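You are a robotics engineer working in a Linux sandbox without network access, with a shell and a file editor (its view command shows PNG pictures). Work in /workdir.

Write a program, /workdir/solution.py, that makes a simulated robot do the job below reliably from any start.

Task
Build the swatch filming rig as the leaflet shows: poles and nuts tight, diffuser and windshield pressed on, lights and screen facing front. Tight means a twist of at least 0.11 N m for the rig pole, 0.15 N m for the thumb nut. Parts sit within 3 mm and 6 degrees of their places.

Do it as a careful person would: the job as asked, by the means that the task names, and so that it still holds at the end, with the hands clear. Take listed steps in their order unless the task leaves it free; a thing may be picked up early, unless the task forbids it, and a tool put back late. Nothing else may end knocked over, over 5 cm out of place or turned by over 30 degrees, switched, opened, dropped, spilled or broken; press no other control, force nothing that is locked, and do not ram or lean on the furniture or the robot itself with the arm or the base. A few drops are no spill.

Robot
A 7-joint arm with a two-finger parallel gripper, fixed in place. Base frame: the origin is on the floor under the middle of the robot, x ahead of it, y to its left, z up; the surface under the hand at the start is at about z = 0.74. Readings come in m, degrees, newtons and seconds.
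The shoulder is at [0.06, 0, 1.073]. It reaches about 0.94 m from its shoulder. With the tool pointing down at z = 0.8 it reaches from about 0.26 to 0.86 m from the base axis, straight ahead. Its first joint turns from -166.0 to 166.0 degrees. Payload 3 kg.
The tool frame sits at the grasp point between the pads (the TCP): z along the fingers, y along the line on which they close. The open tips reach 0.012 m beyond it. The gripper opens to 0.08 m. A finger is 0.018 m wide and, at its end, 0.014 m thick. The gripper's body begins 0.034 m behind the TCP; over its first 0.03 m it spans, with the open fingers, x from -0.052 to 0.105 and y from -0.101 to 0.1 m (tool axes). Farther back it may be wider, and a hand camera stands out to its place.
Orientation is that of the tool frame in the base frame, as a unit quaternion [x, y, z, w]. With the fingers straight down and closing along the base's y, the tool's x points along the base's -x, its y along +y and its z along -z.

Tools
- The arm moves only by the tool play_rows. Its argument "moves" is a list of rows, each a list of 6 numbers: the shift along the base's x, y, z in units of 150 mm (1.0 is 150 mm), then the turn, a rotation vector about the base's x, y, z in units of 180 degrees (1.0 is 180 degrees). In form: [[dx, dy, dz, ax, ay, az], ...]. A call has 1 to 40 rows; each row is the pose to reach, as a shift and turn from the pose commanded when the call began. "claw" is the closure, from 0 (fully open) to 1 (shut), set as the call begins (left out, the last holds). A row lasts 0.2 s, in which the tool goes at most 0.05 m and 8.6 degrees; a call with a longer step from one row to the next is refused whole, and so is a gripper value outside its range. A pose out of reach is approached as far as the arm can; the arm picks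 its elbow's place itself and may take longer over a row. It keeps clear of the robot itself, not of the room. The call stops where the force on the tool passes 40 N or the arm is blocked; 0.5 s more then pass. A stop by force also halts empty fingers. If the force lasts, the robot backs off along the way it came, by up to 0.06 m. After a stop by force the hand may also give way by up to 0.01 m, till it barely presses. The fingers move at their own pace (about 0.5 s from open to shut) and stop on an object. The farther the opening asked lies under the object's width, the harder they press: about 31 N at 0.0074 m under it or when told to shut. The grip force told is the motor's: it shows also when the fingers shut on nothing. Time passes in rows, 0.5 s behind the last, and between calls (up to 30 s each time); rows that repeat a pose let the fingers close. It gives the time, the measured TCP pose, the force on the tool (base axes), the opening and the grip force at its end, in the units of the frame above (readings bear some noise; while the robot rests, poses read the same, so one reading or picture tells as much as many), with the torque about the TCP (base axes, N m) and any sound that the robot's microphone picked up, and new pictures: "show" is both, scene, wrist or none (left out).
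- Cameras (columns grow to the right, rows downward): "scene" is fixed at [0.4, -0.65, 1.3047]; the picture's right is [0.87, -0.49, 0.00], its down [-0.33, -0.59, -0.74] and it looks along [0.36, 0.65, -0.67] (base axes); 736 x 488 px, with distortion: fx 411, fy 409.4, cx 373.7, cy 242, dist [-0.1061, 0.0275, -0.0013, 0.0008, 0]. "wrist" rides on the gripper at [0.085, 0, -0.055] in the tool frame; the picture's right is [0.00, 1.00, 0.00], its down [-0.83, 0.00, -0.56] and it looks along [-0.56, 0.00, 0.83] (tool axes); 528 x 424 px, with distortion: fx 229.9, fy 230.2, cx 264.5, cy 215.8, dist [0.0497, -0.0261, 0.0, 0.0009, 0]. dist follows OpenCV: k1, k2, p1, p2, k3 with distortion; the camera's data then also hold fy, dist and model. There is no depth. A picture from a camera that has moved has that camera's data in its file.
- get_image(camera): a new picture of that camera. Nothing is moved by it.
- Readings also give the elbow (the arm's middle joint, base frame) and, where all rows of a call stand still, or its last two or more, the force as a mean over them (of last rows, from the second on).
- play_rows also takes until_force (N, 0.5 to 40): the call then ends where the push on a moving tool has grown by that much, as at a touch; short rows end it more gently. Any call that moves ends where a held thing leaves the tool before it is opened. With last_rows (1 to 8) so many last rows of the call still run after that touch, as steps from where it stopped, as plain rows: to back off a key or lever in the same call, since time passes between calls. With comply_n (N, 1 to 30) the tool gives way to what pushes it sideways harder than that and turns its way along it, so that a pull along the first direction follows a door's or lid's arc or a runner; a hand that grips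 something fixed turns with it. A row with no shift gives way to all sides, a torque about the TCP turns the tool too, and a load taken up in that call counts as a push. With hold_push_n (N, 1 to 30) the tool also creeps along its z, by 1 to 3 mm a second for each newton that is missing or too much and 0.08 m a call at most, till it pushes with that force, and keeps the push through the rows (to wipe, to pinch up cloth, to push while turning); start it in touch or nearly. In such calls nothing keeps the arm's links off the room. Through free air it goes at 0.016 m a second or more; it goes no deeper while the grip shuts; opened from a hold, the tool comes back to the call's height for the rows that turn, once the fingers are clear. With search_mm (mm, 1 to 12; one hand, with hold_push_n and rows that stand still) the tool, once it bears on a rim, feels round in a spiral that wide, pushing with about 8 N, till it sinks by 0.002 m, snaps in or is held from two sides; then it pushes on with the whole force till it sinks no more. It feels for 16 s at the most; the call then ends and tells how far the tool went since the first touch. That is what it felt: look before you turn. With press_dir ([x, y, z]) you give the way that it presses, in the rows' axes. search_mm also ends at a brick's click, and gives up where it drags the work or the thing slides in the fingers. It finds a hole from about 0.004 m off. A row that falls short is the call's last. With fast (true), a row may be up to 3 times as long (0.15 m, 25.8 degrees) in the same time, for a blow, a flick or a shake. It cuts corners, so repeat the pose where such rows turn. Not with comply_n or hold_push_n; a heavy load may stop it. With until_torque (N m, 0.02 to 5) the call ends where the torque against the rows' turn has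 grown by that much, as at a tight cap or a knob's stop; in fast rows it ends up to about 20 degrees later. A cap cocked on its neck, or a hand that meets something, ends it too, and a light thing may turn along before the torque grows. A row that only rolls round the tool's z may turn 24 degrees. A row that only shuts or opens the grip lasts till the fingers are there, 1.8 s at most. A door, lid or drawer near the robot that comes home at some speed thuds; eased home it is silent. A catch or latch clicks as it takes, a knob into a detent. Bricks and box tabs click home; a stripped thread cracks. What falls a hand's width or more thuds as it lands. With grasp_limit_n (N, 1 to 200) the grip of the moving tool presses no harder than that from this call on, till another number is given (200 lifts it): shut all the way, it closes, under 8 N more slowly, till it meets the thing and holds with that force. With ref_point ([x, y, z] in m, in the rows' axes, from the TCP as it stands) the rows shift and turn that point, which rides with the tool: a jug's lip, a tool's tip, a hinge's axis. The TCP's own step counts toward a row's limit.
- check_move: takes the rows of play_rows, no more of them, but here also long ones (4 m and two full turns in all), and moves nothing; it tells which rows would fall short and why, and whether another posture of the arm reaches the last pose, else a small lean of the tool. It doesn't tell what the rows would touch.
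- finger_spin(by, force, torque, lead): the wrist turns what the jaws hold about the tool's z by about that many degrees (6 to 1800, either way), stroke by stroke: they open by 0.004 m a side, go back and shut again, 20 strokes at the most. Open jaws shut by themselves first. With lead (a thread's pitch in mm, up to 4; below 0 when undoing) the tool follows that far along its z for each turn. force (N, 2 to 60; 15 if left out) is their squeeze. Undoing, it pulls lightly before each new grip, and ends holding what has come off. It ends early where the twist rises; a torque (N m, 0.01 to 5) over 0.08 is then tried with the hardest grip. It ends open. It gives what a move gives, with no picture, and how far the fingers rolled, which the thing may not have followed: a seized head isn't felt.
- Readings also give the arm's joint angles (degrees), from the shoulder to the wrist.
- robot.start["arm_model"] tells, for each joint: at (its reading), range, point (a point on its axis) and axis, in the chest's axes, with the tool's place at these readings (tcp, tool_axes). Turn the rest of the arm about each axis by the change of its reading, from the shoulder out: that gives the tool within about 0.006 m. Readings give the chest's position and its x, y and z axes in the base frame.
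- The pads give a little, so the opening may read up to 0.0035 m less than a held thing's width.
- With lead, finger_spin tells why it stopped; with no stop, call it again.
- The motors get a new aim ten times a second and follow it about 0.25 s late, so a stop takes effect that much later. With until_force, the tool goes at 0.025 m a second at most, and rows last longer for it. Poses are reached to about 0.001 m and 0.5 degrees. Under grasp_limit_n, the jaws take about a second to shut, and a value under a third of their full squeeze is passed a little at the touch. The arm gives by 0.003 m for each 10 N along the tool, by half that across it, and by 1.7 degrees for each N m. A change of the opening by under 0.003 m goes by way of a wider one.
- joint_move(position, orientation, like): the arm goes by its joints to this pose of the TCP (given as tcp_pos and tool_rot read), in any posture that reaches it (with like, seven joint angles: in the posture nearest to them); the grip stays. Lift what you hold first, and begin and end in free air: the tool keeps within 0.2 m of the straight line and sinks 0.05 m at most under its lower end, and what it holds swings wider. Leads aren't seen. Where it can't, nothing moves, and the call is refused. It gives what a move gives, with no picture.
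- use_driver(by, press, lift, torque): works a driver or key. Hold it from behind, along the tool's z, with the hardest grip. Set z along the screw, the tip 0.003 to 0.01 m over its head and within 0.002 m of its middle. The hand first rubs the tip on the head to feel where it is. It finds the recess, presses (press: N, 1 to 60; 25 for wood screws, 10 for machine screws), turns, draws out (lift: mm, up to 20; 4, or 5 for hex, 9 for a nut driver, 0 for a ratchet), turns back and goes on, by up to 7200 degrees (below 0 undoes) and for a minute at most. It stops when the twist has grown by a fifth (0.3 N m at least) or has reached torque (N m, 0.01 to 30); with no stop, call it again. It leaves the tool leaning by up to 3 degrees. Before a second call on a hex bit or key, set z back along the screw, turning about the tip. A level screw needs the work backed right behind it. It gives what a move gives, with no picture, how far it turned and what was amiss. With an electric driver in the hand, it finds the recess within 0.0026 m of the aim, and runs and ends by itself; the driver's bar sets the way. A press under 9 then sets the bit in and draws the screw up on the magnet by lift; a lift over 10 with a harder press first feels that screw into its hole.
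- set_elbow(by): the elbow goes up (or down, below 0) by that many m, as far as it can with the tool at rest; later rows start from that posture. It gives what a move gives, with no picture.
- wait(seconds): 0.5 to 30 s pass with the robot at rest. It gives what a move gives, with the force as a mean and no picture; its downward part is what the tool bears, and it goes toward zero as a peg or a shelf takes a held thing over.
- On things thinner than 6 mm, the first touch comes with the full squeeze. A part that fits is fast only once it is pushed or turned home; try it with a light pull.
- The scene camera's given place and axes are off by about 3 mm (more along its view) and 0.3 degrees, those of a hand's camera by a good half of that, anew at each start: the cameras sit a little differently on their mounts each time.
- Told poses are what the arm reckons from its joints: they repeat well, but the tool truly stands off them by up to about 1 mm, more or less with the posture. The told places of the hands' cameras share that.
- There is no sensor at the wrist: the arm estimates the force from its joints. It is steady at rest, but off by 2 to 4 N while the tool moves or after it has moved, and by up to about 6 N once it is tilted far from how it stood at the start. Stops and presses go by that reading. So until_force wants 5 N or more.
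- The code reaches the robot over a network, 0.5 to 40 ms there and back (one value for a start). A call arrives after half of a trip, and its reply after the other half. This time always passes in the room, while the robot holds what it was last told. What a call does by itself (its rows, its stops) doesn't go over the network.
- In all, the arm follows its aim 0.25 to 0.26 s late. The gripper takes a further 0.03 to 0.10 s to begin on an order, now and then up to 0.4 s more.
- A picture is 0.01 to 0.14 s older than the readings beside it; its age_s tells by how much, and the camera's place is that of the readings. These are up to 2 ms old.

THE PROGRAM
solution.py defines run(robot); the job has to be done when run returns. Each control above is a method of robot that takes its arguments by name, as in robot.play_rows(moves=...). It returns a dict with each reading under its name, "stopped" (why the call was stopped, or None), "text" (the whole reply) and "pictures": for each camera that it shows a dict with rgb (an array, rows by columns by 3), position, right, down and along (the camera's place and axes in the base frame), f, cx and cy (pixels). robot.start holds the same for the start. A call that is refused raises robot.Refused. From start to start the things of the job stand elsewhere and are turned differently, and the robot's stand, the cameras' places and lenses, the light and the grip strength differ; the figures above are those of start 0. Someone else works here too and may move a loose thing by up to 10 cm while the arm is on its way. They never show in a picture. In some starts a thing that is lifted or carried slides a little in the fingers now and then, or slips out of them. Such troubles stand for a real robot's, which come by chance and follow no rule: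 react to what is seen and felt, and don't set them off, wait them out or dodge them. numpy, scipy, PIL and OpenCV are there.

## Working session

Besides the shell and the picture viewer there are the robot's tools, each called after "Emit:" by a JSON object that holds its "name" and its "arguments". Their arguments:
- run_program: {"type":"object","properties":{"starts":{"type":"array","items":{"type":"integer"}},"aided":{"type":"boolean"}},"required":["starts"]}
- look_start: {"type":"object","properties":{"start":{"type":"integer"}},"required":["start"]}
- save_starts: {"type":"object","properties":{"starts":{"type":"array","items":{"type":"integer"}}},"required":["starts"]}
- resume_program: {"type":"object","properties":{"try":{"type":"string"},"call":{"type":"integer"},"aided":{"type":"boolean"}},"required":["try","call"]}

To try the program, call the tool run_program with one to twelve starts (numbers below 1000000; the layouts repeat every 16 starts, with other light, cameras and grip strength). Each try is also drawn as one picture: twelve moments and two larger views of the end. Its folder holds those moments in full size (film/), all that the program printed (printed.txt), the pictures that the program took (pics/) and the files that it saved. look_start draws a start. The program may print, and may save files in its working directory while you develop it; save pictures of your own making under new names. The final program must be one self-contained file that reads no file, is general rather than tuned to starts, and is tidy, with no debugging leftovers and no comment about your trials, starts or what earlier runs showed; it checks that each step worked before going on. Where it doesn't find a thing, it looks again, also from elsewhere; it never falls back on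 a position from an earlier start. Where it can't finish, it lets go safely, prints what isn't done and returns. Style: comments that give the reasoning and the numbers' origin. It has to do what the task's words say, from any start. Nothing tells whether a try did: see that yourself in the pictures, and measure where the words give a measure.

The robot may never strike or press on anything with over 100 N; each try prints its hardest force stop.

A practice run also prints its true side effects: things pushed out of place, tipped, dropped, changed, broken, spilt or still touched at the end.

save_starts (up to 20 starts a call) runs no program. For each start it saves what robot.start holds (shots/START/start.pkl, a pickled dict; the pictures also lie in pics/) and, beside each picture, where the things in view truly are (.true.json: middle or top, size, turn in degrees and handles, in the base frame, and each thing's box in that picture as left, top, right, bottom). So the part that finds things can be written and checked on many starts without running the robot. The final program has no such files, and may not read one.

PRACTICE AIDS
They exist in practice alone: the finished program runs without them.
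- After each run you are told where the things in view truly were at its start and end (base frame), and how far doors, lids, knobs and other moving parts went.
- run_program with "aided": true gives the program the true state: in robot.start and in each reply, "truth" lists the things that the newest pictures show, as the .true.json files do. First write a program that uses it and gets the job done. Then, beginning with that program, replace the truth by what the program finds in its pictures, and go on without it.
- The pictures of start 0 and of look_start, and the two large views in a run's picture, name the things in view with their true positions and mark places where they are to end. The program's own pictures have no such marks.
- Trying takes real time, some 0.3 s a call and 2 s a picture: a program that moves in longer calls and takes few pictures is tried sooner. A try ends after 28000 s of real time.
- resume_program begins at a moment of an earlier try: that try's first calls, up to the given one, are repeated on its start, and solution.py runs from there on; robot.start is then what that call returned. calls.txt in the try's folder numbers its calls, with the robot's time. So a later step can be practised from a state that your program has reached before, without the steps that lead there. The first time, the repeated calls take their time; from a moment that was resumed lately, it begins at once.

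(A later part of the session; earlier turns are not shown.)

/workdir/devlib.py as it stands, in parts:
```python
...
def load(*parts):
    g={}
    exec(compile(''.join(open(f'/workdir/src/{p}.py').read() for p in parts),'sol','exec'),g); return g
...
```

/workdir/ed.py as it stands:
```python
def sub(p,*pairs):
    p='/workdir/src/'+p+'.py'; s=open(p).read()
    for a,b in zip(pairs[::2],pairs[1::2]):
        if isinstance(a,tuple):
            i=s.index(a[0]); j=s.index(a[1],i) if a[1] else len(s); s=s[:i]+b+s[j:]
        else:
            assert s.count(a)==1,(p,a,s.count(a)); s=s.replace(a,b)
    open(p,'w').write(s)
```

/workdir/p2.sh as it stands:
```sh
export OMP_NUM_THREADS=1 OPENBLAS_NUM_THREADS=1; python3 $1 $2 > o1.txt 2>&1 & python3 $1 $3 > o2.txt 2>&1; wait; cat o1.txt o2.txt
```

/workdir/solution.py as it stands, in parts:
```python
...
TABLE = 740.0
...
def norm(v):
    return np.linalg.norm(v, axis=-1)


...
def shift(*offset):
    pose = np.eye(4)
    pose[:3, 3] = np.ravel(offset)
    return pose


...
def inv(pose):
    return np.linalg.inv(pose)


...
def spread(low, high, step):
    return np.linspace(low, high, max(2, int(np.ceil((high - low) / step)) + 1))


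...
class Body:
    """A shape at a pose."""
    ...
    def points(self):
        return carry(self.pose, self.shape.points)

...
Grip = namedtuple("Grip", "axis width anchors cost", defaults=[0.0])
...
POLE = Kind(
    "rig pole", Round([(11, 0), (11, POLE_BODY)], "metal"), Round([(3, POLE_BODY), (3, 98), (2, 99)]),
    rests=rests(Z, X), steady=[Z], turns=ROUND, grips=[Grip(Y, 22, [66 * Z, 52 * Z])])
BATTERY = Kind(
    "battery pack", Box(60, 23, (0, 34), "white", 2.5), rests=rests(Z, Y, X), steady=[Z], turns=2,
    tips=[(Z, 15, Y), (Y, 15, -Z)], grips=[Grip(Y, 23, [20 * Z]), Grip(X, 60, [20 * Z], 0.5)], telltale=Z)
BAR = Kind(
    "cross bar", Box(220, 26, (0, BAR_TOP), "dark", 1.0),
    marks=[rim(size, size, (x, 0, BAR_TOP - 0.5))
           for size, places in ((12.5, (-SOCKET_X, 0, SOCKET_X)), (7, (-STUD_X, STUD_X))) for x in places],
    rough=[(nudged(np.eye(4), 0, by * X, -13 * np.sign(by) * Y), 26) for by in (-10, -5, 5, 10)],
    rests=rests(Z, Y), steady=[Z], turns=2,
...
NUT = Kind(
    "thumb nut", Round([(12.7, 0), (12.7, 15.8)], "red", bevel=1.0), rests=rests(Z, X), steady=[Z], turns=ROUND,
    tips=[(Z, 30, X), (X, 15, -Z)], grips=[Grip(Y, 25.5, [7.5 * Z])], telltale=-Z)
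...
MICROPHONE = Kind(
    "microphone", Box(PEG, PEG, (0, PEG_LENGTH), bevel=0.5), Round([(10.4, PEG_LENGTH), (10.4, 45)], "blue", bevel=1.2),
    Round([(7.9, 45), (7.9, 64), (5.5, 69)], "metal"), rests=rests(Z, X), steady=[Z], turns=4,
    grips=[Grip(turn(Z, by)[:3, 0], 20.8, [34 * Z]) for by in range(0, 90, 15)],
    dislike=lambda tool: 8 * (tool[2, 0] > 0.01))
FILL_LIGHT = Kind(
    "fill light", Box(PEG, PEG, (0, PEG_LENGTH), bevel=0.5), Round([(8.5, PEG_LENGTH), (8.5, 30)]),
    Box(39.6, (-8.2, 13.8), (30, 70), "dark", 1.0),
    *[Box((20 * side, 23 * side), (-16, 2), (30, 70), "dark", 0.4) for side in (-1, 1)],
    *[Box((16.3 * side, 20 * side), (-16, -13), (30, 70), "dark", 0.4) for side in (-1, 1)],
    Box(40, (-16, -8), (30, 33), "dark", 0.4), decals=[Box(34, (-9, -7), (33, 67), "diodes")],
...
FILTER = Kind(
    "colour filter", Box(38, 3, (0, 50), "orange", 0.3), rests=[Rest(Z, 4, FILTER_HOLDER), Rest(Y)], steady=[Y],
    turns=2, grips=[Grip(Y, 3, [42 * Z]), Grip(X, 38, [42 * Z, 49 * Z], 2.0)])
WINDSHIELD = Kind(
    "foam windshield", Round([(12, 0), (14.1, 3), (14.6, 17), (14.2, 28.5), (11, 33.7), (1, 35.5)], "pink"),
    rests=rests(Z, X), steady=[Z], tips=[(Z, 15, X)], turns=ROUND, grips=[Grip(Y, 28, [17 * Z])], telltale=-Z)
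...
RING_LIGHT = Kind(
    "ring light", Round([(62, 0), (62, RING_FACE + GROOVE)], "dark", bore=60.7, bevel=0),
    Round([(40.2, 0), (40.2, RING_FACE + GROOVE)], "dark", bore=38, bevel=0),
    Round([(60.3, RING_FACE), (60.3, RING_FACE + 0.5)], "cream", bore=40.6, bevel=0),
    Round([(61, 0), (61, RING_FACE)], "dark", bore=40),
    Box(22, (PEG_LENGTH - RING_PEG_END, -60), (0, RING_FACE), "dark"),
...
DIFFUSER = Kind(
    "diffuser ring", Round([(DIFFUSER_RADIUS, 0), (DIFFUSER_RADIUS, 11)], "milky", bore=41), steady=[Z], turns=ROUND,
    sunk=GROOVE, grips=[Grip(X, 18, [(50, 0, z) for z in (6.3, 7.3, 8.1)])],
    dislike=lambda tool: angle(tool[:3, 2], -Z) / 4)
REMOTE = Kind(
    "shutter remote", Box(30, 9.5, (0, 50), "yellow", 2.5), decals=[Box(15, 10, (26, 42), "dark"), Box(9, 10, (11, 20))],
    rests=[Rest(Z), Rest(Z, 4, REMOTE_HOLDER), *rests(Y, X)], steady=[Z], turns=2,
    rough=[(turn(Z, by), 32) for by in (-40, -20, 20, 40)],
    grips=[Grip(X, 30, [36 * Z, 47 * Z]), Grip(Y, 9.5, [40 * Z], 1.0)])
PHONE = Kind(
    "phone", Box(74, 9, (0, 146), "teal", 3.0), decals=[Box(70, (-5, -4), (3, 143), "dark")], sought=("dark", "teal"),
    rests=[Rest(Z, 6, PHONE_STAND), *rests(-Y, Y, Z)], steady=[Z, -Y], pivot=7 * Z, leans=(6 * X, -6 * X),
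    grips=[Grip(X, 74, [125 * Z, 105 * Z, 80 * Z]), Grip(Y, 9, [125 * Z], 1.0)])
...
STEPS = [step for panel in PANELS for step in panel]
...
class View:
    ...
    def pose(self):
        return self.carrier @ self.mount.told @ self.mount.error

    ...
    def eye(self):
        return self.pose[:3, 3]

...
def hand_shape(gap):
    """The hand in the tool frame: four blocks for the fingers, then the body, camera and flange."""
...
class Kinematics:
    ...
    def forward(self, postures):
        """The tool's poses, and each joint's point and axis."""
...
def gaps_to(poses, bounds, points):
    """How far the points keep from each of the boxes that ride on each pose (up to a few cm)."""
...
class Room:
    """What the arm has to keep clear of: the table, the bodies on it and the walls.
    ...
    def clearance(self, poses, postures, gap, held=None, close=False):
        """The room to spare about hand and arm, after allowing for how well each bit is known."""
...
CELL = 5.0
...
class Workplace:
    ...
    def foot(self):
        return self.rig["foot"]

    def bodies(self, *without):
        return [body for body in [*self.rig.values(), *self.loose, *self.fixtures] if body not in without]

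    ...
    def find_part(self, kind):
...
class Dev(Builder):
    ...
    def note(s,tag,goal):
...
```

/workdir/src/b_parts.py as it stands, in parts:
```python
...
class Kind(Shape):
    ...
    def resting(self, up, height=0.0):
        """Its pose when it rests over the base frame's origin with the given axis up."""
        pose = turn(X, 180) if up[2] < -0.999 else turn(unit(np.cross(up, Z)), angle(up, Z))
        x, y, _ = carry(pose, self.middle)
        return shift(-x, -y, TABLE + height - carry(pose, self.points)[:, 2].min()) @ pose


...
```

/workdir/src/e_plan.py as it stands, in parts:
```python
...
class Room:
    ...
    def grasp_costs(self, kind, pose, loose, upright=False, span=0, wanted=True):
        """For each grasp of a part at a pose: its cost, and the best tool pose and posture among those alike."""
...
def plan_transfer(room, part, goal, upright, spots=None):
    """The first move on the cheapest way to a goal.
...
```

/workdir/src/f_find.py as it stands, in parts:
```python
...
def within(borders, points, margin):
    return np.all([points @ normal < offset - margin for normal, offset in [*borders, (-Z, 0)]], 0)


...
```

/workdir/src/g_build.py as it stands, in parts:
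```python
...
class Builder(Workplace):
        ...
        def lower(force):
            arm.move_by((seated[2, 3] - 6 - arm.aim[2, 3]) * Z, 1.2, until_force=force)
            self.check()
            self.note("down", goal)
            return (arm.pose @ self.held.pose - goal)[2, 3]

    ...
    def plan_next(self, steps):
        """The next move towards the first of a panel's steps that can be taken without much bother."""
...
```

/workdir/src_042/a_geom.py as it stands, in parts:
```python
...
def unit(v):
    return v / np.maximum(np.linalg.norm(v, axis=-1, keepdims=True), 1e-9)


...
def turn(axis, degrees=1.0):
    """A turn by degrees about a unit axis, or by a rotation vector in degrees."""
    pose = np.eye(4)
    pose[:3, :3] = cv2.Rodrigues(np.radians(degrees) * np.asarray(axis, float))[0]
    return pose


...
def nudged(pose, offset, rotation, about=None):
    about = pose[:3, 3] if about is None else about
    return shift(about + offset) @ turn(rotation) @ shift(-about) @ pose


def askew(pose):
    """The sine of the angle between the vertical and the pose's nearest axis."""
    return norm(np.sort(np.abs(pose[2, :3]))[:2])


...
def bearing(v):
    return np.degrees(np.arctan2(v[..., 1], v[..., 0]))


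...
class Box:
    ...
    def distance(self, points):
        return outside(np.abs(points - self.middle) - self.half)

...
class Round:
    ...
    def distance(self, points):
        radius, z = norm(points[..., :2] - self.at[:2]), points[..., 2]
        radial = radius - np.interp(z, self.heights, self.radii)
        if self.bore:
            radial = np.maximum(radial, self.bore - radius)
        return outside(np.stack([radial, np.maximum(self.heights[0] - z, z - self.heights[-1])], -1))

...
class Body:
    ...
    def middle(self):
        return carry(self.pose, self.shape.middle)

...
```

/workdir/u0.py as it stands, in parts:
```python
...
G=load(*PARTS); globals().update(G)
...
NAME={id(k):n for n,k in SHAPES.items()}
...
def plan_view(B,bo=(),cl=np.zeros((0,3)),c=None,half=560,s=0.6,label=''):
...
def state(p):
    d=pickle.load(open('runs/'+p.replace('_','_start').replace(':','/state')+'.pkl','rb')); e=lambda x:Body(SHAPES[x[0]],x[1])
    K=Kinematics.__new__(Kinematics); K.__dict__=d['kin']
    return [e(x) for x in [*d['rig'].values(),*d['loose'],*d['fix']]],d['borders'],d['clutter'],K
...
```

```bash
cd /workdir && cat > e1.py <<'E'
from ed import sub
sub('a_geom','import copy\n','''"""Builds the swatch filming rig, panel by panel as its leaflet shows.

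The hand camera surveys the table, and models of the parts are fitted to its pictures. For each part
a grasp is planned that suits both where it lies and where it belongs, by way of the table if need be.
The part is measured again on the way to it and in the hand, let into its seat by feel, fastened, and
then looked at. When a check fails, the hand is freed, the table is looked over and the step is redone.
"""
import copy
''')
E
PYTHONPATH=. python3 e1.py
cat > mkf.sh <<'E'
cat src/a_geom.py src/b_parts.py src/c_view.py src/d_arm.py src/e_plan.py src/f_find.py src/g_build.py | grep -v '^ *self\.note(\|^ *print("label"\|^ *print("   slide' > solution.py
python3 - <<'P'
import ast,re,collections
s=open('solution.py').read(); t=ast.parse(s)
print(len(s.splitlines()),'lines; long:',[(i+1,len(l)) for i,l in enumerate(s.splitlines()) if len(l)>120])
c=collections.Counter(re.findall(r'\w+',s)); names=set()
for n in ast.walk(t):
    if isinstance(n,(ast.FunctionDef,ast.ClassDef)): names.add(n.name)
    if isinstance(n,ast.Name): names.add(n.id)
    if isinstance(n,ast.Attribute) and isinstance(n.ctx,ast.Store): names.add(n.attr)
    if isinstance(n,ast.arg): names.add(n.arg)
import builtins
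print('once:',[n for n in names if c[n]==1 and not hasattr(builtins,n)])
for f in ast.walk(t):
    if isinstance(f,ast.FunctionDef):
        st={n.id for n in ast.walk(f) if isinstance(n,ast.Name) and isinstance(n.ctx,ast.Store)}|{a.arg for a in f.args.args}; ld={n.id for n in ast.walk(f) if isinstance(n,ast.Name) and isinstance(n.ctx,ast.Load)}
        if st-ld-{'_','self'}: print('unused',f.name,st-ld-{'_','self'})
print([l.strip() for l in s.splitlines() if 'print(' in l or 'note(' in l])
P
E
sh mkf.sh
```

```text
2377 lines; long: [(429, 124), (471, 121), (555, 121), (644, 122), (1069, 121), (1072, 124), (1189, 121), (1534, 129), (1593, 121), (1653, 122), (1709, 124), (1756, 122), (2230, 121), (2246, 124)]
once: []
unused flanks {'eye'}
['print(f"Trying again: {trouble}.")', 'print("All parts are on the rig.")', 'print(f"Stopping, as {trouble}. Not done: {left}.")', 'print(f"Not done: the {name} wasn\'t felt to come tight.")']
```

```bash
cd /workdir && cat > e1.py <<'E'
from ed import sub
sub('b_parts','''    grips=[Grip(Y, 26, [8 * Z]), *[Grip(Y, 26, [(-x, 0, 8), (x, 0, 8)], cost)''','''    grips=[Grip(Y, 26, [8 * Z]),
           *[Grip(Y, 26, [(-x, 0, 8), (x, 0, 8)], cost)''',
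'''"yellow", 2.5), decals''','''"yellow", 2.5),
    decals''')
sub('c_view','''        rays = cv2.undistortPoints((pixels.reshape(-1, 1, 2) - self.centre) / self.focal, np.eye(3), np.array(self.dist))
''','''        bent = (pixels.reshape(-1, 1, 2) - self.centre) / self.focal
        rays = cv2.undistortPoints(bent, np.eye(3), np.array(self.dist))
''','''** 2 / doubt) for lag in range(-6, 7)], 0)''','''** 2 / doubt)
                       for lag in range(-6, 7)], 0)''')
sub('e_plan','''- 6, 2.5 * heights[:, 4:].min(1) - 10]''','''- 6,
                 2.5 * heights[:, 4:].min(1) - 10]''',
'''            spare[:1] = 25 * spare[0], 3 * gaps_to(shift(8 * Z) @ poses, hand_shape(gap).bounds[:4], self.points).min(1) - 4
''','''            beside = gaps_to(shift(8 * Z) @ poses, hand_shape(gap).bounds[:4], self.points)
            spare[:1] = 25 * spare[0], 3 * beside.min(1) - 4
''','''                poses, legs = self.kinematics.forward(postures)[0], np.concatenate(np.linspace(posture, postures, 4)[1:])
                spare = self.clearance(self.kinematics.forward(legs)[0], legs, gap, held).reshape(3, -1).min(0)
                best = (norm(poses[:, :3, 3] - overhead) - 10 * spare).argmin()
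''','''                legs = np.concatenate(np.linspace(postures, posture, 3, endpoint=False))
                poses = self.kinematics.forward(legs)[0]
                spare = self.clearance(poses, legs, gap, held).reshape(3, -1).min(0)
                best = (norm(poses[:len(postures), :3, 3] - overhead) - 10 * spare).argmin()
''')
sub('f_find','''        floor = np.array([under[near, 2].max(initial=TABLE) for near in KDTree(under[:, :2]).query_ball_point(points[:, :2], 3)])
''','''        beneath = KDTree(under[:, :2]).query_ball_point(points[:, :2], 3)
        floor = np.array([under[near, 2].max(initial=TABLE) for near in beneath])
''','''        offsets, sideways = (standing @ out).max() + np.arange(0, 500, CELL), foot.middle @ along + spread(-500, 500, 20)
''','''        offsets = (standing @ out).max() + np.arange(0, 500, CELL)
        sideways = foot.middle @ along + spread(-500, 500, 20)
''')
sub('g_build','''        return Room(self.kinematics, [*self.bodies(*without), *also], self.borders, self.clutter, self.squeeze, self.whim)
''','''        bodies = [*self.bodies(*without), *also]
        return Room(self.kinematics, bodies, self.borders, self.clutter, self.squeeze, self.whim)
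''',('        return [self.find_part(kind) for kind in (RING_LIGHT','\n    def examine'),
'''        kinds = RING_LIGHT, BAR, PHONE, FILL_LIGHT, FILTER, NUT, WINDSHIELD, MICROPHONE, REMOTE, BATTERY, POLE, DIFFUSER
        return [self.find_part(kind) for kind in kinds for _ in range(wanted[kind])]
''','''False, True)[0].min() for step in STEPS if step.torque)''','''False, True)[0].min()
                       for step in STEPS if step.torque)''')
E
PYTHONPATH=. python3 e1.py; sh mkf.sh; awk 'length>120' solution.py; python3 y1.py | sed 's/np.float64//g; s/np.int64//g; s/array//g; s/  */ /g' | sed -n 5,10p | awk '{print NF, $NF}'
```

```text
2388 lines; long: [(1719, 124), (2240, 121)]
once: []
unused flanks {'eye'}
['print(f"Trying again: {trouble}.")', 'print("All parts are on the rig.")', 'print(f"Stopping, as {trouble}. Not done: {left}.")', 'print(f"Not done: the {name} wasn\'t felt to come tight.")']
        places = [spot + part * (handy - spot) * (X + Y) + up * Z for part in spread(0, 1, 0.1) for up in range(0, 200, 30)]
            self.held.pose = inv(self.arm.pose) @ shift((self.arm.pose[2, 3] - top) * Z) @ self.arm.pose @ self.held.pose
36 1.4741017818450928
50 25.99181318283081
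43 3.191121816635132
43 1.2013359069824219
57 8.364730834960938
36 2.2557544708251953
```

```bash
cd /workdir && cat > e1.py <<'E'
from ed import sub
sub('g_build','''+ up * Z for part in spread(0, 1, 0.1)''','''+ up * Z
                  for part in spread(0, 1, 0.1)''',
('            top = Body(kind, self.arm.pose','            self.width = self.arm.gap'),
'''            was = Body(kind, self.arm.pose @ self.held.pose)
            self.held.pose = inv(self.arm.pose) @ shift((self.arm.pose[2, 3] - was.points[:, 2].max()) * Z) @ was.pose
''')
E
PYTHONPATH=. python3 e1.py; sh mkf.sh | head -2; cp solution.py final_045.py
```

```text
2389 lines; long: []
once: []
```

Emit:
{"name": "run_program", "arguments": {"starts": [144,145,146,147,148,151,155,158]}}

```text
start 144: the program ran to its end; ended at 1434 s after 600 calls; force stops 3, the hardest at 40 N; side effects: none; picture: runs/045_start144/film.png
truly, at the start (base frame, m): rig foot middle [0.484, 0.002, 0.756], turned 160.0 degrees; cross bar middle [0.73, -0.024, 0.748], turned -115.0 degrees; ring light middle [0.629, 0.201, 0.749], turned -91.0 degrees; microphone middle [0.482, -0.273, 0.774], turned 20.0 degrees; fill light middle [0.616, -0.209, 0.781], turned -90.0 degrees; colour filter middle [0.686, -0.213, 0.769], turned -71.0 degrees; shutter remote middle [0.736, -0.471, 0.765], turned 7.0 degrees; battery pack middle [0.434, -0.335, 0.757], turned 45.0 degrees; phone middle [0.804, -0.288, 0.819], turned -84.0 degrees; rig pole middle [0.493, 0.243, 0.789], turned -57.0 degrees; rig pole middle [0.618, 0.302, 0.789], turned -93.0 degrees; thumb nut middle [0.489, -0.171, 0.747], turned -83.0 degrees; thumb nut middle [0.437, -0.156, 0.747], turned -66.0 degrees; diffuser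 ring middle [0.801, 0.383, 0.745], turned -57.0 degrees; foam windshield middle [0.638, -0.315, 0.757], turned -106.0 degrees; parts block middle [0.617, -0.181, 0.749], turned -90.0 degrees
truly, at the end (base frame, m): rig foot middle [0.508, -0.007, 0.756], turned 160.0 degrees; cross bar middle [0.498, -0.035, 0.847], turned 159.0 degrees; ring light middle [0.498, -0.034, 0.948], turned 159.0 degrees; microphone middle [0.554, -0.057, 0.877], turned 164.0 degrees; fill light middle [0.442, -0.013, 0.878], turned 160.0 degrees; colour filter middle [0.445, -0.004, 0.901], turned 159.0 degrees; shutter remote middle [0.444, 0.049, 0.773], turned -21.0 degrees; battery pack middle [0.5, -0.026, 0.769], turned 159.0 degrees; phone middle [0.522, 0.031, 0.819], turned 160.0 degrees; rig pole middle [0.408, -0.002, 0.814], turned 31.0 degrees; rig pole middle [0.586, -0.068, 0.814], turned -20.0 degrees; thumb nut middle [0.408, -0.002, 0.863], turned 64.0 degrees; thumb nut middle [0.586, -0.068, 0.863], turned 17.0 degrees; diffuser ring middle [0.502, -0.023, 0.99], turned 159.0 degrees; foam windshield middle [0.554, -0.057, 0.905], turned -7.0 degrees
All parts are on the rig.

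start 145: the program ran to its end; ended at 1075 s after 430 calls; force stops 0; side effects: none; picture: runs/045_start145/film.png
truly, at the start (base frame, m): rig foot middle [0.599, -0.083, 0.756], turned -89.0 degrees; cross bar middle [0.731, -0.121, 0.748], turned -86.0 degrees; ring light middle [0.665, 0.115, 0.749], turned -90.0 degrees; microphone middle [0.533, -0.49, 0.774], turned -82.0 degrees; fill light middle [0.635, -0.303, 0.781], turned -90.0 degrees; colour filter middle [0.73, -0.29, 0.769], turned -88.0 degrees; shutter remote middle [0.784, -0.25, 0.765], turned 83.0 degrees; battery pack middle [0.722, -0.557, 0.757], turned -176.0 degrees; phone middle [0.749, -0.398, 0.819], turned -89.0 degrees; rig pole middle [0.434, 0.168, 0.789], turned -68.0 degrees; rig pole middle [0.524, 0.274, 0.789], turned -66.0 degrees; thumb nut middle [0.439, -0.257, 0.747], turned -107.0 degrees; thumb nut middle [0.534, -0.243, 0.747], turned -77.0 degrees; diffuser ring middle [0.728, 0.282, 0.745], turned 23.0 degrees; foam windshield middle [0.671, -0.377, 0.757], turned -133.0 degrees; parts block middle [0.636, -0.275, 0.749], turned -90.0 degrees
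truly, at the end (base frame, m): rig foot middle [0.598, -0.083, 0.756], turned -89.0 degrees; cross bar middle [0.731, -0.121, 0.748], turned -86.0 degrees; ring light middle [0.665, 0.115, 0.749], turned -90.0 degrees; microphone middle [0.533, -0.49, 0.774], turned -82.0 degrees; fill light middle [0.635, -0.303, 0.781], turned -90.0 degrees; colour filter middle [0.73, -0.29, 0.769], turned -88.0 degrees; shutter remote middle [0.784, -0.25, 0.765], turned 83.0 degrees; battery pack middle [0.707, -0.487, 0.751], turned 166.0 degrees; rig pole middle [0.627, 0.012, 0.814], turned 69.0 degrees; rig pole middle [0.629, -0.178, 0.814], turned 31.0 degrees; thumb nut middle [0.439, -0.257, 0.747], turned -107.0 degrees; thumb nut middle [0.534, -0.243, 0.747], turned -77.0 degrees; foam windshield middle [0.671, -0.377, 0.757], turned -133.0 degrees; remote rest middle [0.637, -0.48, 0.748], turned -84.0 degrees; phone rest middle [0.749, -0.398, 0.753], turned -89.0 degrees; teal tube middle [0.708, -0.65, 0.781], turned -75.0 degrees
Trying again: the rig pole slipped out of the grip.
Trying again: the battery pack slipped out of the grip.
Trying again: the hand can't get at the battery pack or its place.
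Trying again: the hand can't get at the battery pack or its place.
Trying again: the hand can't get at the battery pack or its place.
Trying again: the hand can't get at the battery pack or its place.
Trying again: the hand can't get at the battery pack or its place.
Stopping, as the hand can't get at the battery pack or its place. Not done: battery pack, cross bar, left nut, right nut, fill light, microphone, colour filter, windshield, ring light, diffuser, shutter remote, phone.

start 146: the program ran to its end; ended at 1337 s after 582 calls; force stops 0; side effects: none; picture: runs/045_start146/film.png
truly, at the start (base frame, m): rig foot middle [0.503, 0.347, 0.756], turned 49.0 degrees; cross bar middle [0.65, 0.531, 0.748], turned 113.0 degrees; ring light middle [0.456, 0.649, 0.749], turned -48.0 degrees; microphone middle [0.367, 0.424, 0.774], turned 117.0 degrees; fill light middle [0.695, 0.301, 0.781], turned -46.0 degrees; colour filter middle [0.8, 0.399, 0.769], turned -16.0 degrees; shutter remote middle [0.672, 0.09, 0.765], turned -7.0 degrees; battery pack middle [0.816, 0.096, 0.757], turned -94.0 degrees; phone middle [0.898, 0.339, 0.819], turned -77.0 degrees; rig pole middle [0.332, 0.473, 0.789], turned -6.0 degrees; rig pole middle [0.242, 0.617, 0.789], turned -24.0 degrees; thumb nut middle [0.577, 0.25, 0.747], turned -70.0 degrees; thumb nut middle [0.524, 0.215, 0.747], turned -33.0 degrees; diffuser ring middle [0.381, 0.805, 0.745], turned -110.0 degrees; foam windshield middle [0.643, 0.211, 0.757], turned -18.0 degrees
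truly, at the end (base frame, m): rig foot middle [0.502, 0.347, 0.756], turned 48.0 degrees; cross bar middle [0.48, 0.367, 0.847], turned 48.0 degrees; ring light middle [0.48, 0.366, 0.948], turned 49.0 degrees; microphone middle [0.44, 0.322, 0.877], turned -133.0 degrees; fill light middle [0.52, 0.412, 0.878], turned 48.0 degrees; colour filter middle [0.527, 0.405, 0.901], turned -132.0 degrees; shutter remote middle [0.576, 0.387, 0.773], turned -131.0 degrees; battery pack middle [0.488, 0.361, 0.769], turned 49.0 degrees; phone middle [0.532, 0.321, 0.819], turned 48.0 degrees; rig pole middle [0.543, 0.438, 0.814], turned 108.0 degrees; rig pole middle [0.417, 0.296, 0.814], turned -45.0 degrees; thumb nut middle [0.417, 0.296, 0.863], turned 47.0 degrees; diffuser ring middle [0.49, 0.358, 0.99], turned -131.0 degrees; foam windshield middle [0.44, 0.322, 0.905], turned -75.0 degrees
All parts are on the rig.

start 147: the program ran to its end; ended at 1632 s after 705 calls; force stops 3, the hardest at 40 N; side effects: none; picture: runs/045_start147/film.png
truly, at the start (base frame, m): rig foot middle [0.427, -0.122, 0.756], turned 9.0 degrees; cross bar middle [0.705, -0.122, 0.748], turned -97.0 degrees; ring light middle [0.662, 0.095, 0.749], turned -92.0 degrees; microphone middle [0.806, -0.313, 0.774], turned -13.0 degrees; fill light middle [0.611, -0.273, 0.781], turned -106.0 degrees; colour filter middle [0.728, -0.296, 0.769], turned -75.0 degrees; shutter remote middle [0.68, -0.552, 0.765], turned -6.0 degrees; battery pack middle [0.546, -0.552, 0.757], turned -92.0 degrees; phone middle [0.753, -0.406, 0.819], turned -92.0 degrees; rig pole middle [0.512, 0.228, 0.789], turned -59.0 degrees; rig pole middle [0.493, 0.175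, 0.789], turned -129.0 degrees; thumb nut middle [0.54, -0.29, 0.747], turned -106.0 degrees; thumb nut middle [0.452, -0.317, 0.747], turned -90.0 degrees; diffuser ring middle [0.695, 0.269, 0.745], turned 17.0 degrees; foam windshield middle [0.595, -0.407, 0.757], turned -80.0 degrees
truly, at the end (base frame, m): rig foot middle [0.431, -0.159, 0.756], turned 9.0 degrees; cross bar middle [0.425, -0.129, 0.847], turned 9.0 degrees; ring light middle [0.426, -0.13, 0.948], turned 10.0 degrees; microphone middle [0.366, -0.139, 0.877], turned 99.0 degrees; fill light middle [0.485, -0.12, 0.878], turned 9.0 degrees; colour filter middle [0.486, -0.129, 0.901], turned -171.0 degrees; shutter remote middle [0.515, -0.175, 0.773], turned -170.0 degrees; battery pack middle [0.428, -0.14, 0.769], turned 10.0 degrees; phone middle [0.437, -0.199, 0.819], turned 9.0 degrees; rig pole middle [0.52, -0.114, 0.814], turned 150.0 degrees; rig pole middle [0.333, -0.145, 0.814], turned 110.0 degrees; thumb nut middle [0.52, -0.114, 0.863], turned -18.0 degrees; thumb nut middle [0.333, -0.145, 0.863], turned -35.0 degrees; diffuser ring middle [0.428, -0.142, 0.99], turned 10.0 degrees; foam windshield middle [0.366, -0.139, 0.905], turned -130.0 degrees
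Trying again: the thumb nut slipped out of the grip.
All parts are on the rig.

start 148: the program ran to its end; ended at 1534 s after 642 calls; force stops 0; side effects: none; picture: runs/045_start148/film.png
truly, at the start (base frame, m): rig foot middle [0.47, 0.153, 0.756], turned -19.0 degrees; cross bar middle [0.543, 0.43, 0.748], turned -154.0 degrees; ring light middle [0.455, 0.565, 0.749], turned -37.0 degrees; microphone middle [0.77, 0.351, 0.774], turned 130.0 degrees; fill light middle [0.702, 0.274, 0.781], turned -62.0 degrees; colour filter middle [0.716, 0.417, 0.769], turned -50.0 degrees; shutter remote middle [0.6, 0.344, 0.765], turned -56.0 degrees; battery pack middle [0.696, 0.044, 0.757], turned -75.0 degrees; phone middle [0.898, 0.299, 0.819], turned -67.0 degrees; rig pole middle [0.282, 0.427, 0.789], turned -30.0 degrees; rig pole middle [0.303, 0.694, 0.789], turned -76.0 degrees; thumb nut middle [0.592, 0.293, 0.747], turned -68.0 degrees; thumb nut middle [0.607, 0.233, 0.747], turned 92.0 degrees; diffuser ring middle [0.205, 0.558, 0.745], turned -162.0 degrees; foam windshield middle [0.702, 0.135, 0.757], turned 107.0 degrees; remote rest middle [0.829, 0.144, 0.748], turned -45.0 degrees
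truly, at the end (base frame, m): rig foot middle [0.47, 0.152, 0.756], turned -19.0 degrees; cross bar middle [0.479, 0.181, 0.847], turned 162.0 degrees; ring light middle [0.479, 0.18, 0.948], turned -18.0 degrees; microphone middle [0.422, 0.2, 0.877], turned 72.0 degrees; fill light middle [0.535, 0.161, 0.878], turned -18.0 degrees; colour filter middle [0.531, 0.152, 0.901], turned 162.0 degrees; shutter remote middle [0.536, 0.099, 0.773], turned 161.0 degrees; battery pack middle [0.476, 0.172, 0.769], turned 161.0 degrees; phone middle [0.456, 0.114, 0.819], turned -19.0 degrees; rig pole middle [0.389, 0.211, 0.814], turned 56.0 degrees; rig pole middle [0.569, 0.15, 0.814], turned -28.0 degrees; thumb nut middle [0.389, 0.211, 0.863], turned -84.0 degrees; thumb nut middle [0.569, 0.15, 0.863], turned 179.0 degrees; diffuser ring middle [0.475, 0.169, 0.99], turned -18.0 degrees; foam windshield middle [0.422, 0.2, 0.905], turned -77.0 degrees
Trying again: the rig pole doesn't show as it was thought to stand.
Trying again: the thumb nut doesn't show as it was thought to stand.
All parts are on the rig.

start 151: the program ran to its end; ended at 1944 s after 846 calls; force stops 0; side effects: none; picture: runs/045_start151/film.png
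truly, at the start (base frame, m): rig foot middle [0.445, 0.379, 0.756], turned 82.0 degrees; cross bar middle [0.617, 0.5, 0.748], turned -59.0 degrees; ring light middle [0.416, 0.643, 0.749], turned -45.0 degrees; microphone middle [0.607, 0.293, 0.75], turned -46.0 degrees; fill light middle [0.693, 0.303, 0.781], turned -40.0 degrees; colour filter middle [0.721, 0.379, 0.769], turned -52.0 degrees; shutter remote middle [0.894, 0.23, 0.765], turned 178.0 degrees; battery pack middle [0.555, 0.177, 0.757], turned -55.0 degrees; phone middle [0.826, 0.331, 0.819], turned -49.0 degrees; rig pole middle [0.178, 0.498, 0.789], turned -11.0 degrees; rig pole middle [0.292, 0.524, 0.789], turned -22.0 degrees; thumb nut middle [0.61, 0.263, 0.747], turned -34.0 degrees; thumb nut middle [0.664, 0.226, 0.747], turned -74.0 degrees; diffuser ring middle [0.328, 0.787, 0.745], turned -7.0 degrees; foam windshield middle [0.722, 0.196, 0.757], turned -46.0 degrees
truly, at the end (base frame, m): rig foot middle [0.444, 0.379, 0.756], turned 82.0 degrees; cross bar middle [0.414, 0.382, 0.847], turned 82.0 degrees; ring light middle [0.415, 0.383, 0.948], turned 82.0 degrees; microphone middle [0.405, 0.323, 0.877], turned -94.0 degrees; fill light middle [0.424, 0.442, 0.878], turned 82.0 degrees; colour filter middle [0.434, 0.441, 0.901], turned -98.0 degrees; shutter remote middle [0.485, 0.454, 0.773], turned 82.0 degrees; battery pack middle [0.424, 0.382, 0.769], turned -98.0 degrees; phone middle [0.483, 0.374, 0.819], turned 82.0 degrees; rig pole middle [0.401, 0.289, 0.814], turned -143.0 degrees; rig pole middle [0.427, 0.477, 0.814], turned 93.0 degrees; thumb nut middle [0.427, 0.477, 0.863], turned 6.0 degrees; thumb nut middle [0.401, 0.289, 0.863], turned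 44.0 degrees; diffuser ring middle [0.427, 0.381, 0.99], turned 82.0 degrees; foam windshield middle [0.405, 0.323, 0.905], turned 21.0 degrees
Trying again: the rig pole slipped out of the grip.
Trying again: the rig pole slipped out of the grip.
Trying again: the rig pole slipped out of the grip.
Trying again: the rig pole slipped out of the grip.
Trying again: the microphone slipped out of the grip.
Trying again: the microphone can't be placed as it is held.
All parts are on the rig.

start 155: the program ran to its end; ended at 1580 s after 702 calls; force stops 0; side effects: none; picture: runs/045_start155/film.png
truly, at the start (base frame, m): rig foot middle [0.595, 0.003, 0.756], turned -77.0 degrees; cross bar middle [0.74, 0.017, 0.748], turned -98.0 degrees; ring light middle [0.665, 0.215, 0.749], turned -90.0 degrees; microphone middle [0.436, 0.046, 0.774], turned 121.0 degrees; fill light middle [0.612, -0.245, 0.781], turned -100.0 degrees; colour filter middle [0.685, -0.202, 0.769], turned -92.0 degrees; shutter remote middle [0.661, -0.312, 0.765], turned 84.0 degrees; battery pack middle [0.836, -0.311, 0.757], turned 100.0 degrees; phone middle [0.728, -0.31, 0.819], turned -90.0 degrees; rig pole middle [0.425, 0.277, 0.789], turned -103.0 degrees; rig pole middle [0.493, 0.211, 0.789], turned -104.0 degrees; thumb nut middle [0.457, -0.121, 0.747], turned 105.0 degrees; thumb nut middle [0.502, -0.218, 0.747], turned -92.0 degrees; diffuser ring middle [0.607, 0.396, 0.745], turned 64.0 degrees; foam windshield middle [0.551, -0.315, 0.757], turned -139.0 degrees
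truly, at the end (base frame, m): rig foot middle [0.595, 0.003, 0.756], turned -77.0 degrees; cross bar middle [0.624, 0.011, 0.847], turned -78.0 degrees; ring light middle [0.623, 0.01, 0.948], turned -77.0 degrees; microphone middle [0.611, 0.069, 0.877], turned 107.0 degrees; fill light middle [0.636, -0.048, 0.878], turned -77.0 degrees; colour filter middle [0.628, -0.051, 0.901], turned -77.0 degrees; shutter remote middle [0.584, -0.081, 0.773], turned 104.0 degrees; battery pack middle [0.615, 0.008, 0.769], turned 103.0 degrees; phone middle [0.555, -0.006, 0.819], turned -77.0 degrees; rig pole middle [0.603, 0.102, 0.814], turned 93.0 degrees; rig pole middle [0.645, -0.083, 0.814], turned 44.0 degrees; thumb nut middle [0.603, 0.102, 0.863], turned -47.0 degrees; thumb nut middle [0.645, -0.083, 0.863], turned 86.0 degrees; diffuser ring middle [0.611, 0.007, 0.99], turned 103.0 degrees; foam windshield middle [0.611, 0.069, 0.905], turned 68.0 degrees
Trying again: the battery pack slipped out of the grip.
All parts are on the rig.

start 158: the program ran to its end; ended at 1661 s after 697 calls; force stops 0; side effects: none; picture: runs/045_start158/film.png
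truly, at the start (base frame, m): rig foot middle [0.457, -0.201, 0.756], turned -123.0 degrees; cross bar middle [0.783, -0.191, 0.748], turned -93.0 degrees; ring light middle [0.694, 0.015, 0.749], turned -87.0 degrees; microphone middle [0.663, -0.186, 0.774], turned -147.0 degrees; fill light middle [0.649, -0.407, 0.781], turned -77.0 degrees; colour filter middle [0.737, -0.385, 0.769], turned -93.0 degrees; shutter remote middle [0.689, -0.609, 0.765], turned 51.0 degrees; battery pack middle [0.706, -0.271, 0.757], turned 66.0 degrees; phone middle [0.702, -0.506, 0.819], turned -91.0 degrees; rig pole middle [0.465, 0.032, 0.789], turned -114.0 degrees; rig pole middle [0.55, 0.162, 0.789], turned -104.0 degrees; thumb nut middle [0.48, -0.376, 0.747], turned -95.0 degrees; thumb nut middle [0.558, -0.463, 0.747], turned -84.0 degrees; diffuser ring middle [0.761, 0.19, 0.745], turned -61.0 degrees; foam windshield middle [0.501, -0.484, 0.757], turned -96.0 degrees; parts block middle [0.643, -0.379, 0.749], turned -77.0 degrees
truly, at the end (base frame, m): rig foot middle [0.458, -0.205, 0.756], turned -124.0 degrees; cross bar middle [0.482, -0.221, 0.847], turned -124.0 degrees; ring light middle [0.482, -0.22, 0.948], turned -124.0 degrees; microphone middle [0.516, -0.171, 0.877], turned -39.0 degrees; fill light middle [0.448, -0.27, 0.878], turned -123.0 degrees; colour filter middle [0.44, -0.265, 0.901], turned 57.0 degrees; shutter remote middle [0.389, -0.254, 0.773], turned -124.0 degrees; battery pack middle [0.474, -0.216, 0.769], turned -124.0 degrees; phone middle [0.424, -0.182, 0.819], turned -123.0 degrees; rig pole middle [0.536, -0.143, 0.814], turned -41.0 degrees; rig pole middle [0.43, -0.3, 0.814], turned 32.0 degrees; thumb nut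 middle [0.43, -0.301, 0.863], turned 135.0 degrees; thumb nut middle [0.536, -0.143, 0.863], turned 77.0 degrees; diffuser ring middle [0.471, -0.213, 0.99], turned 56.0 degrees; foam windshield middle [0.516, -0.171, 0.905], turned 30.0 degrees
Trying again: the rig pole doesn't show as it was thought to stand.
Trying again: the foam windshield doesn't show as it was thought to stand.
All parts are on the rig.
```

```bash
cd /workdir && ls runs/045_start145 runs/045_start145/pics | head -30; head -c 1500 runs/045_start145/calls.txt
```

```text
runs/045_start145:
calls.txt
film
film.png
pics
printed.txt
solution.py

runs/045_start145/pics:
000_scene.json
000_scene.png
000_wrist.json
000_wrist.png
003_wrist.json
003_wrist.png
006_wrist.json
006_wrist.png
008_wrist.json
008_wrist.png
011_wrist.json
011_wrist.png
014_wrist.json
014_wrist.png
016_wrist.json
016_wrist.png
019_wrist.json
019_wrist.png
021_wrist.json
021_wrist.png
024_wrist.json
1 1.0 s play_rows
2 3.9 s joint_move
3 3.9 s get_image
4 6.8 s joint_move
5 6.8 s get_image
6 9.8 s joint_move
7 9.8 s get_image
8 12.7 s joint_move
9 12.7 s get_image
10 19.3 s joint_move
11 19.3 s get_image
12 23.0 s joint_move
13 23.0 s get_image
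14 25.9 s joint_move
15 26.0 s get_image
16 28.9 s joint_move
17 28.9 s get_image
18 35.4 s joint_move
19 35.4 s get_image
20 39.1 s joint_move
21 39.1 s get_image
22 42.0 s joint_move
23 42.1 s get_image
24 45.0 s joint_move
25 45.0 s get_image
26 47.7 s joint_move
27 47.8 s get_image
28 51.5 s joint_move
29 51.5 s get_image
30 54.4 s joint_move
31 54.5 s get_image
32 57.4 s joint_move
33 57.4 s get_image
34 59.4 s joint_move
35 59.4 s get_image
36 63.1 s joint_move
37 63.1 s get_image
38 66.1 s joint_move
39 66.1 s get_image
40 69.1 s joint_move
41 69.1 s get_image
42 101.5 s joint_move
43 101.5 s get_image
44 104.5 s joint_move
45 104.5 s get_image
46 107.5 s joint_move
47 107.5 s get_image
48 110.5 s joint_move
49 110.5 s get_image
50 135.9 s joint_move
51 136.0 s get_image
52 139.4 s joint_move
53 139.4 s get_image
54 139.5 s get_image
55 142.6 s joint_move
56 142.7 s get_image
57 143.7 s play_rows
58 146.9 s joint_move
59 146.9 s get_image
60 148.2 s play_rows
61 148.2 s get_image
62 151.0 s play_rows
63 151.1 s get_image
64 152.0 s play_rows
65 153.1 s play_rows
66 153.2 s get_image
67 154.6 s play_rows
68 157.4 s joint_move
69 160.0 s joint_move
70 160.0 s get_image
71 162.0 s play_rows
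72 162.0 s get_image
73 164.3 s play
```

View /workdir/runs/045_start145/film.png

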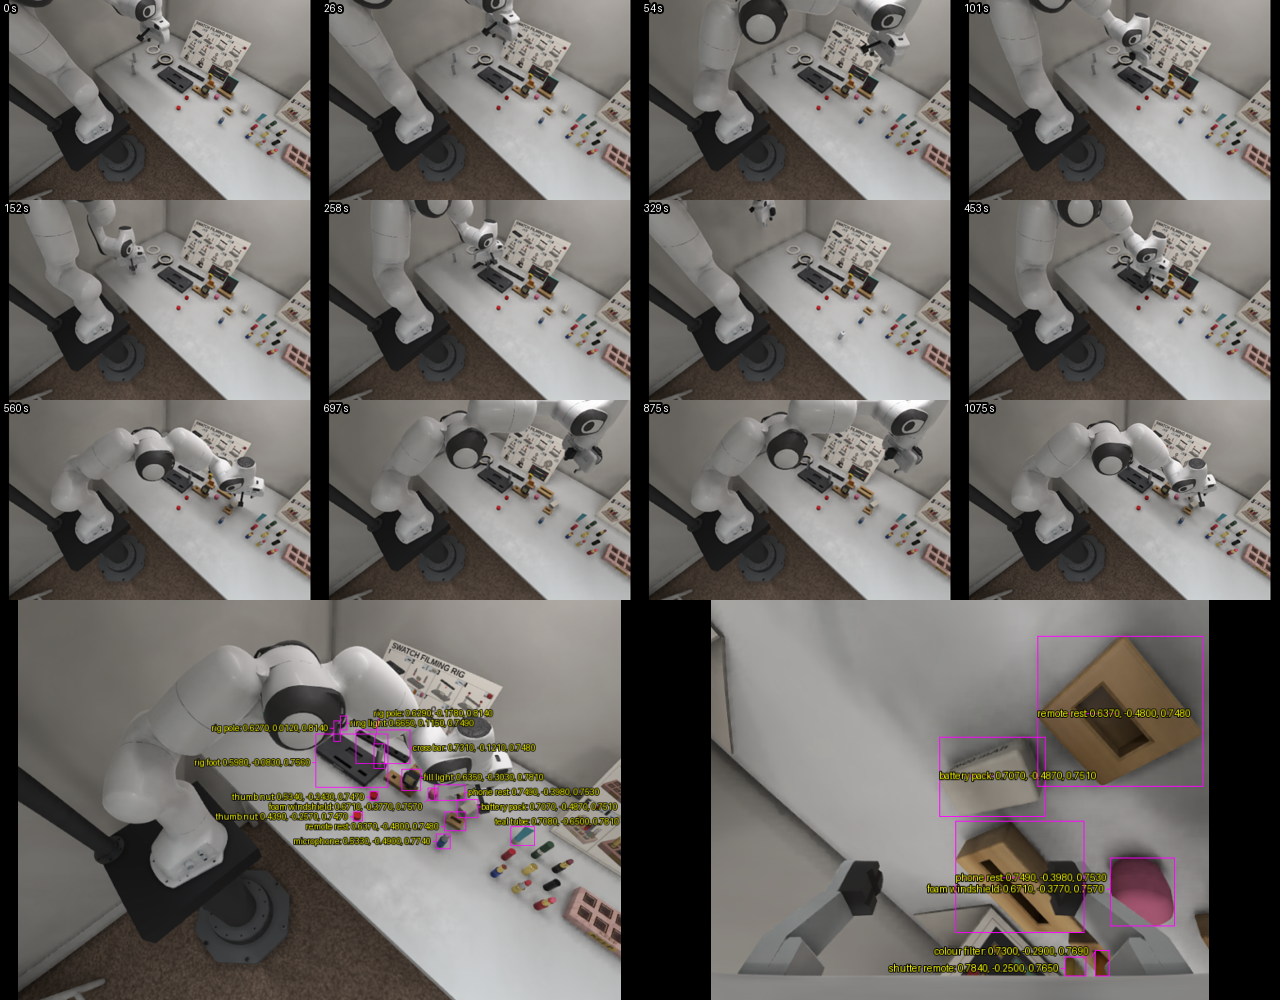

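```bash
cd /workdir && cat > y2.py <<'E'
from u0 import *
import glob
p=sorted(glob.glob('runs/04[34]_start129/state*.pkl'),key=lambda p:int(p.split('state')[1][:-4]))[0]
B,bo,cl,K=state(p[5:8]+'_129:'+p.split('state')[1][:-4]); foot=B[0]
for s,b in zip(STEPS[1:3],[b for b in B if b.shape is POLE]): b.pose=foot.pose@s.seat
B=[b for b in B if b.shape is not PHONE]
bat=[b for b in B if b.shape is BATTERY][0]; bat.pose=shift(707,-487,0)@turn(Z,166+180)@BATTERY.resting(Y); 
if bat.pose[1,2]>0: bat.pose=nudged(bat.pose,0,180*Z,bat.middle)
print(bat.pose,[NAME[id(b.shape)] for b in B])
c=cl[norm(cl[:,:2]-bat.middle[:2])<130]; print(len(c),c.min(0),c.max(0))
cl=cl[bat.distance(cl)>12]
for sq in (0,4):
    r=Room(K,[b for b in B if b is not bat],bo,cl,sq)
    c,P,q=r.grasp_costs(BATTERY,bat.pose,True); print(np.sort(c)[:10])
    t=time.time(); pl=plan_transfer(r,bat,foot.pose@STEPS[0].seat,False); print(pl.cost,pl.way,pl.target,time.time()-t)
cv2.imwrite('pics/a.png',plan_view(B,bo,cl,bat.middle,200,1.5))
E
python3 y2.py
```

```text
[[   0.97    0.     -0.24  711.11]
 [  -0.24    0.     -0.97 -470.5 ]
 [   0.      1.      0.    751.5 ]
 [   0.      0.      0.      1.  ]] ['FOOT', 'RING_LIGHT', 'BAR', 'FILL_LIGHT', 'FILTER', 'NUT', 'NUT', 'WINDSHIELD', 'MICROPHONE', 'REMOTE', 'BATTERY', 'POLE', 'POLE', 'DIFFUSER', 'LEAFLET', 'PHONE_STAND', 'PARTS_BLOCK', 'FILTER_HOLDER']
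52 [ 620. -510.  759.] [ 660. -460.  787.]
[inf inf inf inf inf inf inf inf inf inf]
inf None None 2.3267526626586914
[inf inf inf inf inf inf inf inf inf inf]
inf None None 2.2435503005981445
```

View /workdir/pics/a.png

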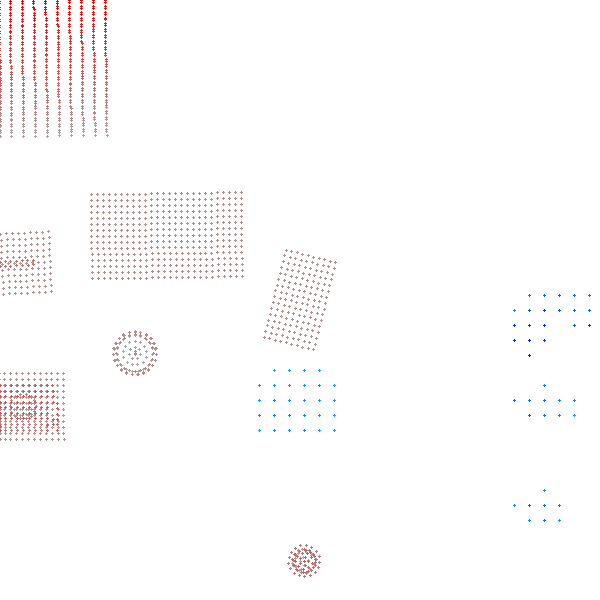

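```bash
cd /workdir && head -qn1 v[3-6].py w*.py x[1-4].py | cut -c1-150; cat > y3.py <<'E'
# offline: parts dropped at random on their way; args seeds
from u0 import *
import glob
exec(open('src/g_build.py').read(),G)
def first_state(i):
    p=sorted(glob.glob(f'runs/04[34]_start{128+i}/state*.pkl'),key=lambda p:int(p.split('state')[1][:-4]))[0]
    return state(p[5:8]+f'_{128+i}:'+p.split('state')[1][:-4])
def last_foot(i):
    p=sorted(glob.glob(f'runs/04[34]_start{128+i}/state*.pkl'),key=lambda p:int(p.split('state')[1][:-4]))[-1]
    return pickle.load(open(p,'rb'))['rig']['foot'][1]
def case(seed):
    rng=np.random.default_rng(seed); i=seed%16; k=rng.integers(len(STEPS)); st=STEPS[k]
    B,bo,cl,K=first_state(i); foot=B[0]; f=last_foot(i); foot.pose=shift(*f[:2,3],TABLE)@turn(Z,bearing(f[:3,0]))
    b=G['Builder'].__new__(G['Builder'])
    b.kinematics,b.borders,b.clutter,b.squeeze,b.laid_aside,b.whim=K,bo,cl,0,[],0*Z
    kinds=[s.kind for s in STEPS]; b.loose=[x for x in B if x.shape in kinds]; b.fixtures=[x for x in B[1:] if x.shape not in kinds]; b.rig={'foot':foot}
    for s in STEPS[:k]:
        x=[x for x in b.loose if x.shape is s.kind][0]; b.loose.remove(x); x.pose=foot.pose@s.seat; b.rig[s.name]=x
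    part=[x for x in b.loose if x.shape is st.kind][0]; a,e=part.middle,(foot.pose@st.seat)[:3,3]
    P=np.concatenate([x.points for x in B if x is not part]+[cl,cl*(X+Y)+745*Z])
    ups=[r.up for r in st.kind.rests if not r.holder]
    ups={PHONE:[Y,-Y],REMOTE:[Y],BAR:[Z],POLE:[X],MICROPHONE:[X],BATTERY:[Y,Y,Z],NUT:[Z,Z,X]}.get(st.kind,ups)
    for _ in range(300):
        up=ups[rng.integers(len(ups))]
        part.pose=shift((a+rng.uniform()**1.5*(e-a)+rng.normal(0,30,3))*(X+Y))@turn(Z,rng.uniform(0,360))@st.kind.resting(up)
        if part.distance(P).min()>0.5 and within(bo,part.points,0).all(): break
    else: return None
    b.clutter=cl[part.distance(cl)>12]; b.take_stock=lambda *a:None
    return b,st,part,up
def solve(b,st):
    out=''
    b.loose=[x for x in b.loose]
    for _ in range(7):
        try: p,s,part=b.plan_next([st])
        except Trouble as e: return out+' !!'
        out+=' %s %.1f'%(NAME[id(part.shape)][:4].lower(),p.cost)+'q'*(b.squeeze//2)
        if p.way is not None: part.pose=shift(p.way-5*unit(p.way))@part.pose; out+='S'
        elif p.target is not None:
            part.pose=p.target; out+='>'; u=p.target[2,:3]
            if askew(p.target)>.1:
                r=np.round(u/np.abs(u).max()*.55); part.pose=nudged(p.target,0,np.degrees(np.arcsin(norm(np.cross(p.target[:3,:3]@r,Z))))*unit(np.cross(p.target[:3,:3]@r,Z)),part.middle); part.pose=shift((TABLE-part.points[:,2].min())*Z)@part.pose
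        else: return out
    return out+' !!loop'
if __name__=='__main__':
  for seed in [s for a in sys.argv[1:] for s in (range(*map(int,a.split(':'))) if ':' in a else [int(a)])]:
    c=case(seed)
    if not c: continue
    b,st,part,up=c; t=time.time(); tw=[x for x in b.loose if x.shape is st.kind and x is not part]
    for x in tw: b.loose.remove(x); b.fixtures.append(x)
    print(seed,st.kind.name,up,round(norm(part.middle[:2]-b.kinematics.shoulder[:2])),solve(b,st),'%.0fs'%(time.time()-t),flush=True)
E
timeout 570 sh p2.sh y3.py 0:100 100:200 > /dev/null; cat o1.txt o2.txt | wc -l; grep -h '!!\|Error' o1.txt o2.txt
```

```text
from u0 import *
from u0 import *
from u0 import *
# offline: random displacements of one part; args seed:layouts
from u0 import *
from u0 import *
from u0 import *
from u0 import *
from u0 import *
from u0 import *
from u0 import *
from u0 import *
from u0 import *
from u0 import *
from u0 import *
from u0 import *
from u0 import *
from u0 import *
from u0 import *
from u0 import *
70
12 colour filter [0. 1. 0.] 815  phon 48.9> filt 45.0S filt 13.3S !! 33s
19 colour filter [0. 1. 0.] 666  !! 18s
26 shutter remote [0. 1. 0.] 856  !! 8s
33 shutter remote [0. 1. 0.] 683  !! 9s
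108 battery pack [0. 1. 0.] 650  !! 14s
110 colour filter [0. 1. 0.] 778  !! 13s
115 colour filter [0. 1. 0.] 662  !! 10s
122 shutter remote [0. 1. 0.] 670  !! 5s
124 shutter remote [0. 1. 0.] 833  !! 9s
```

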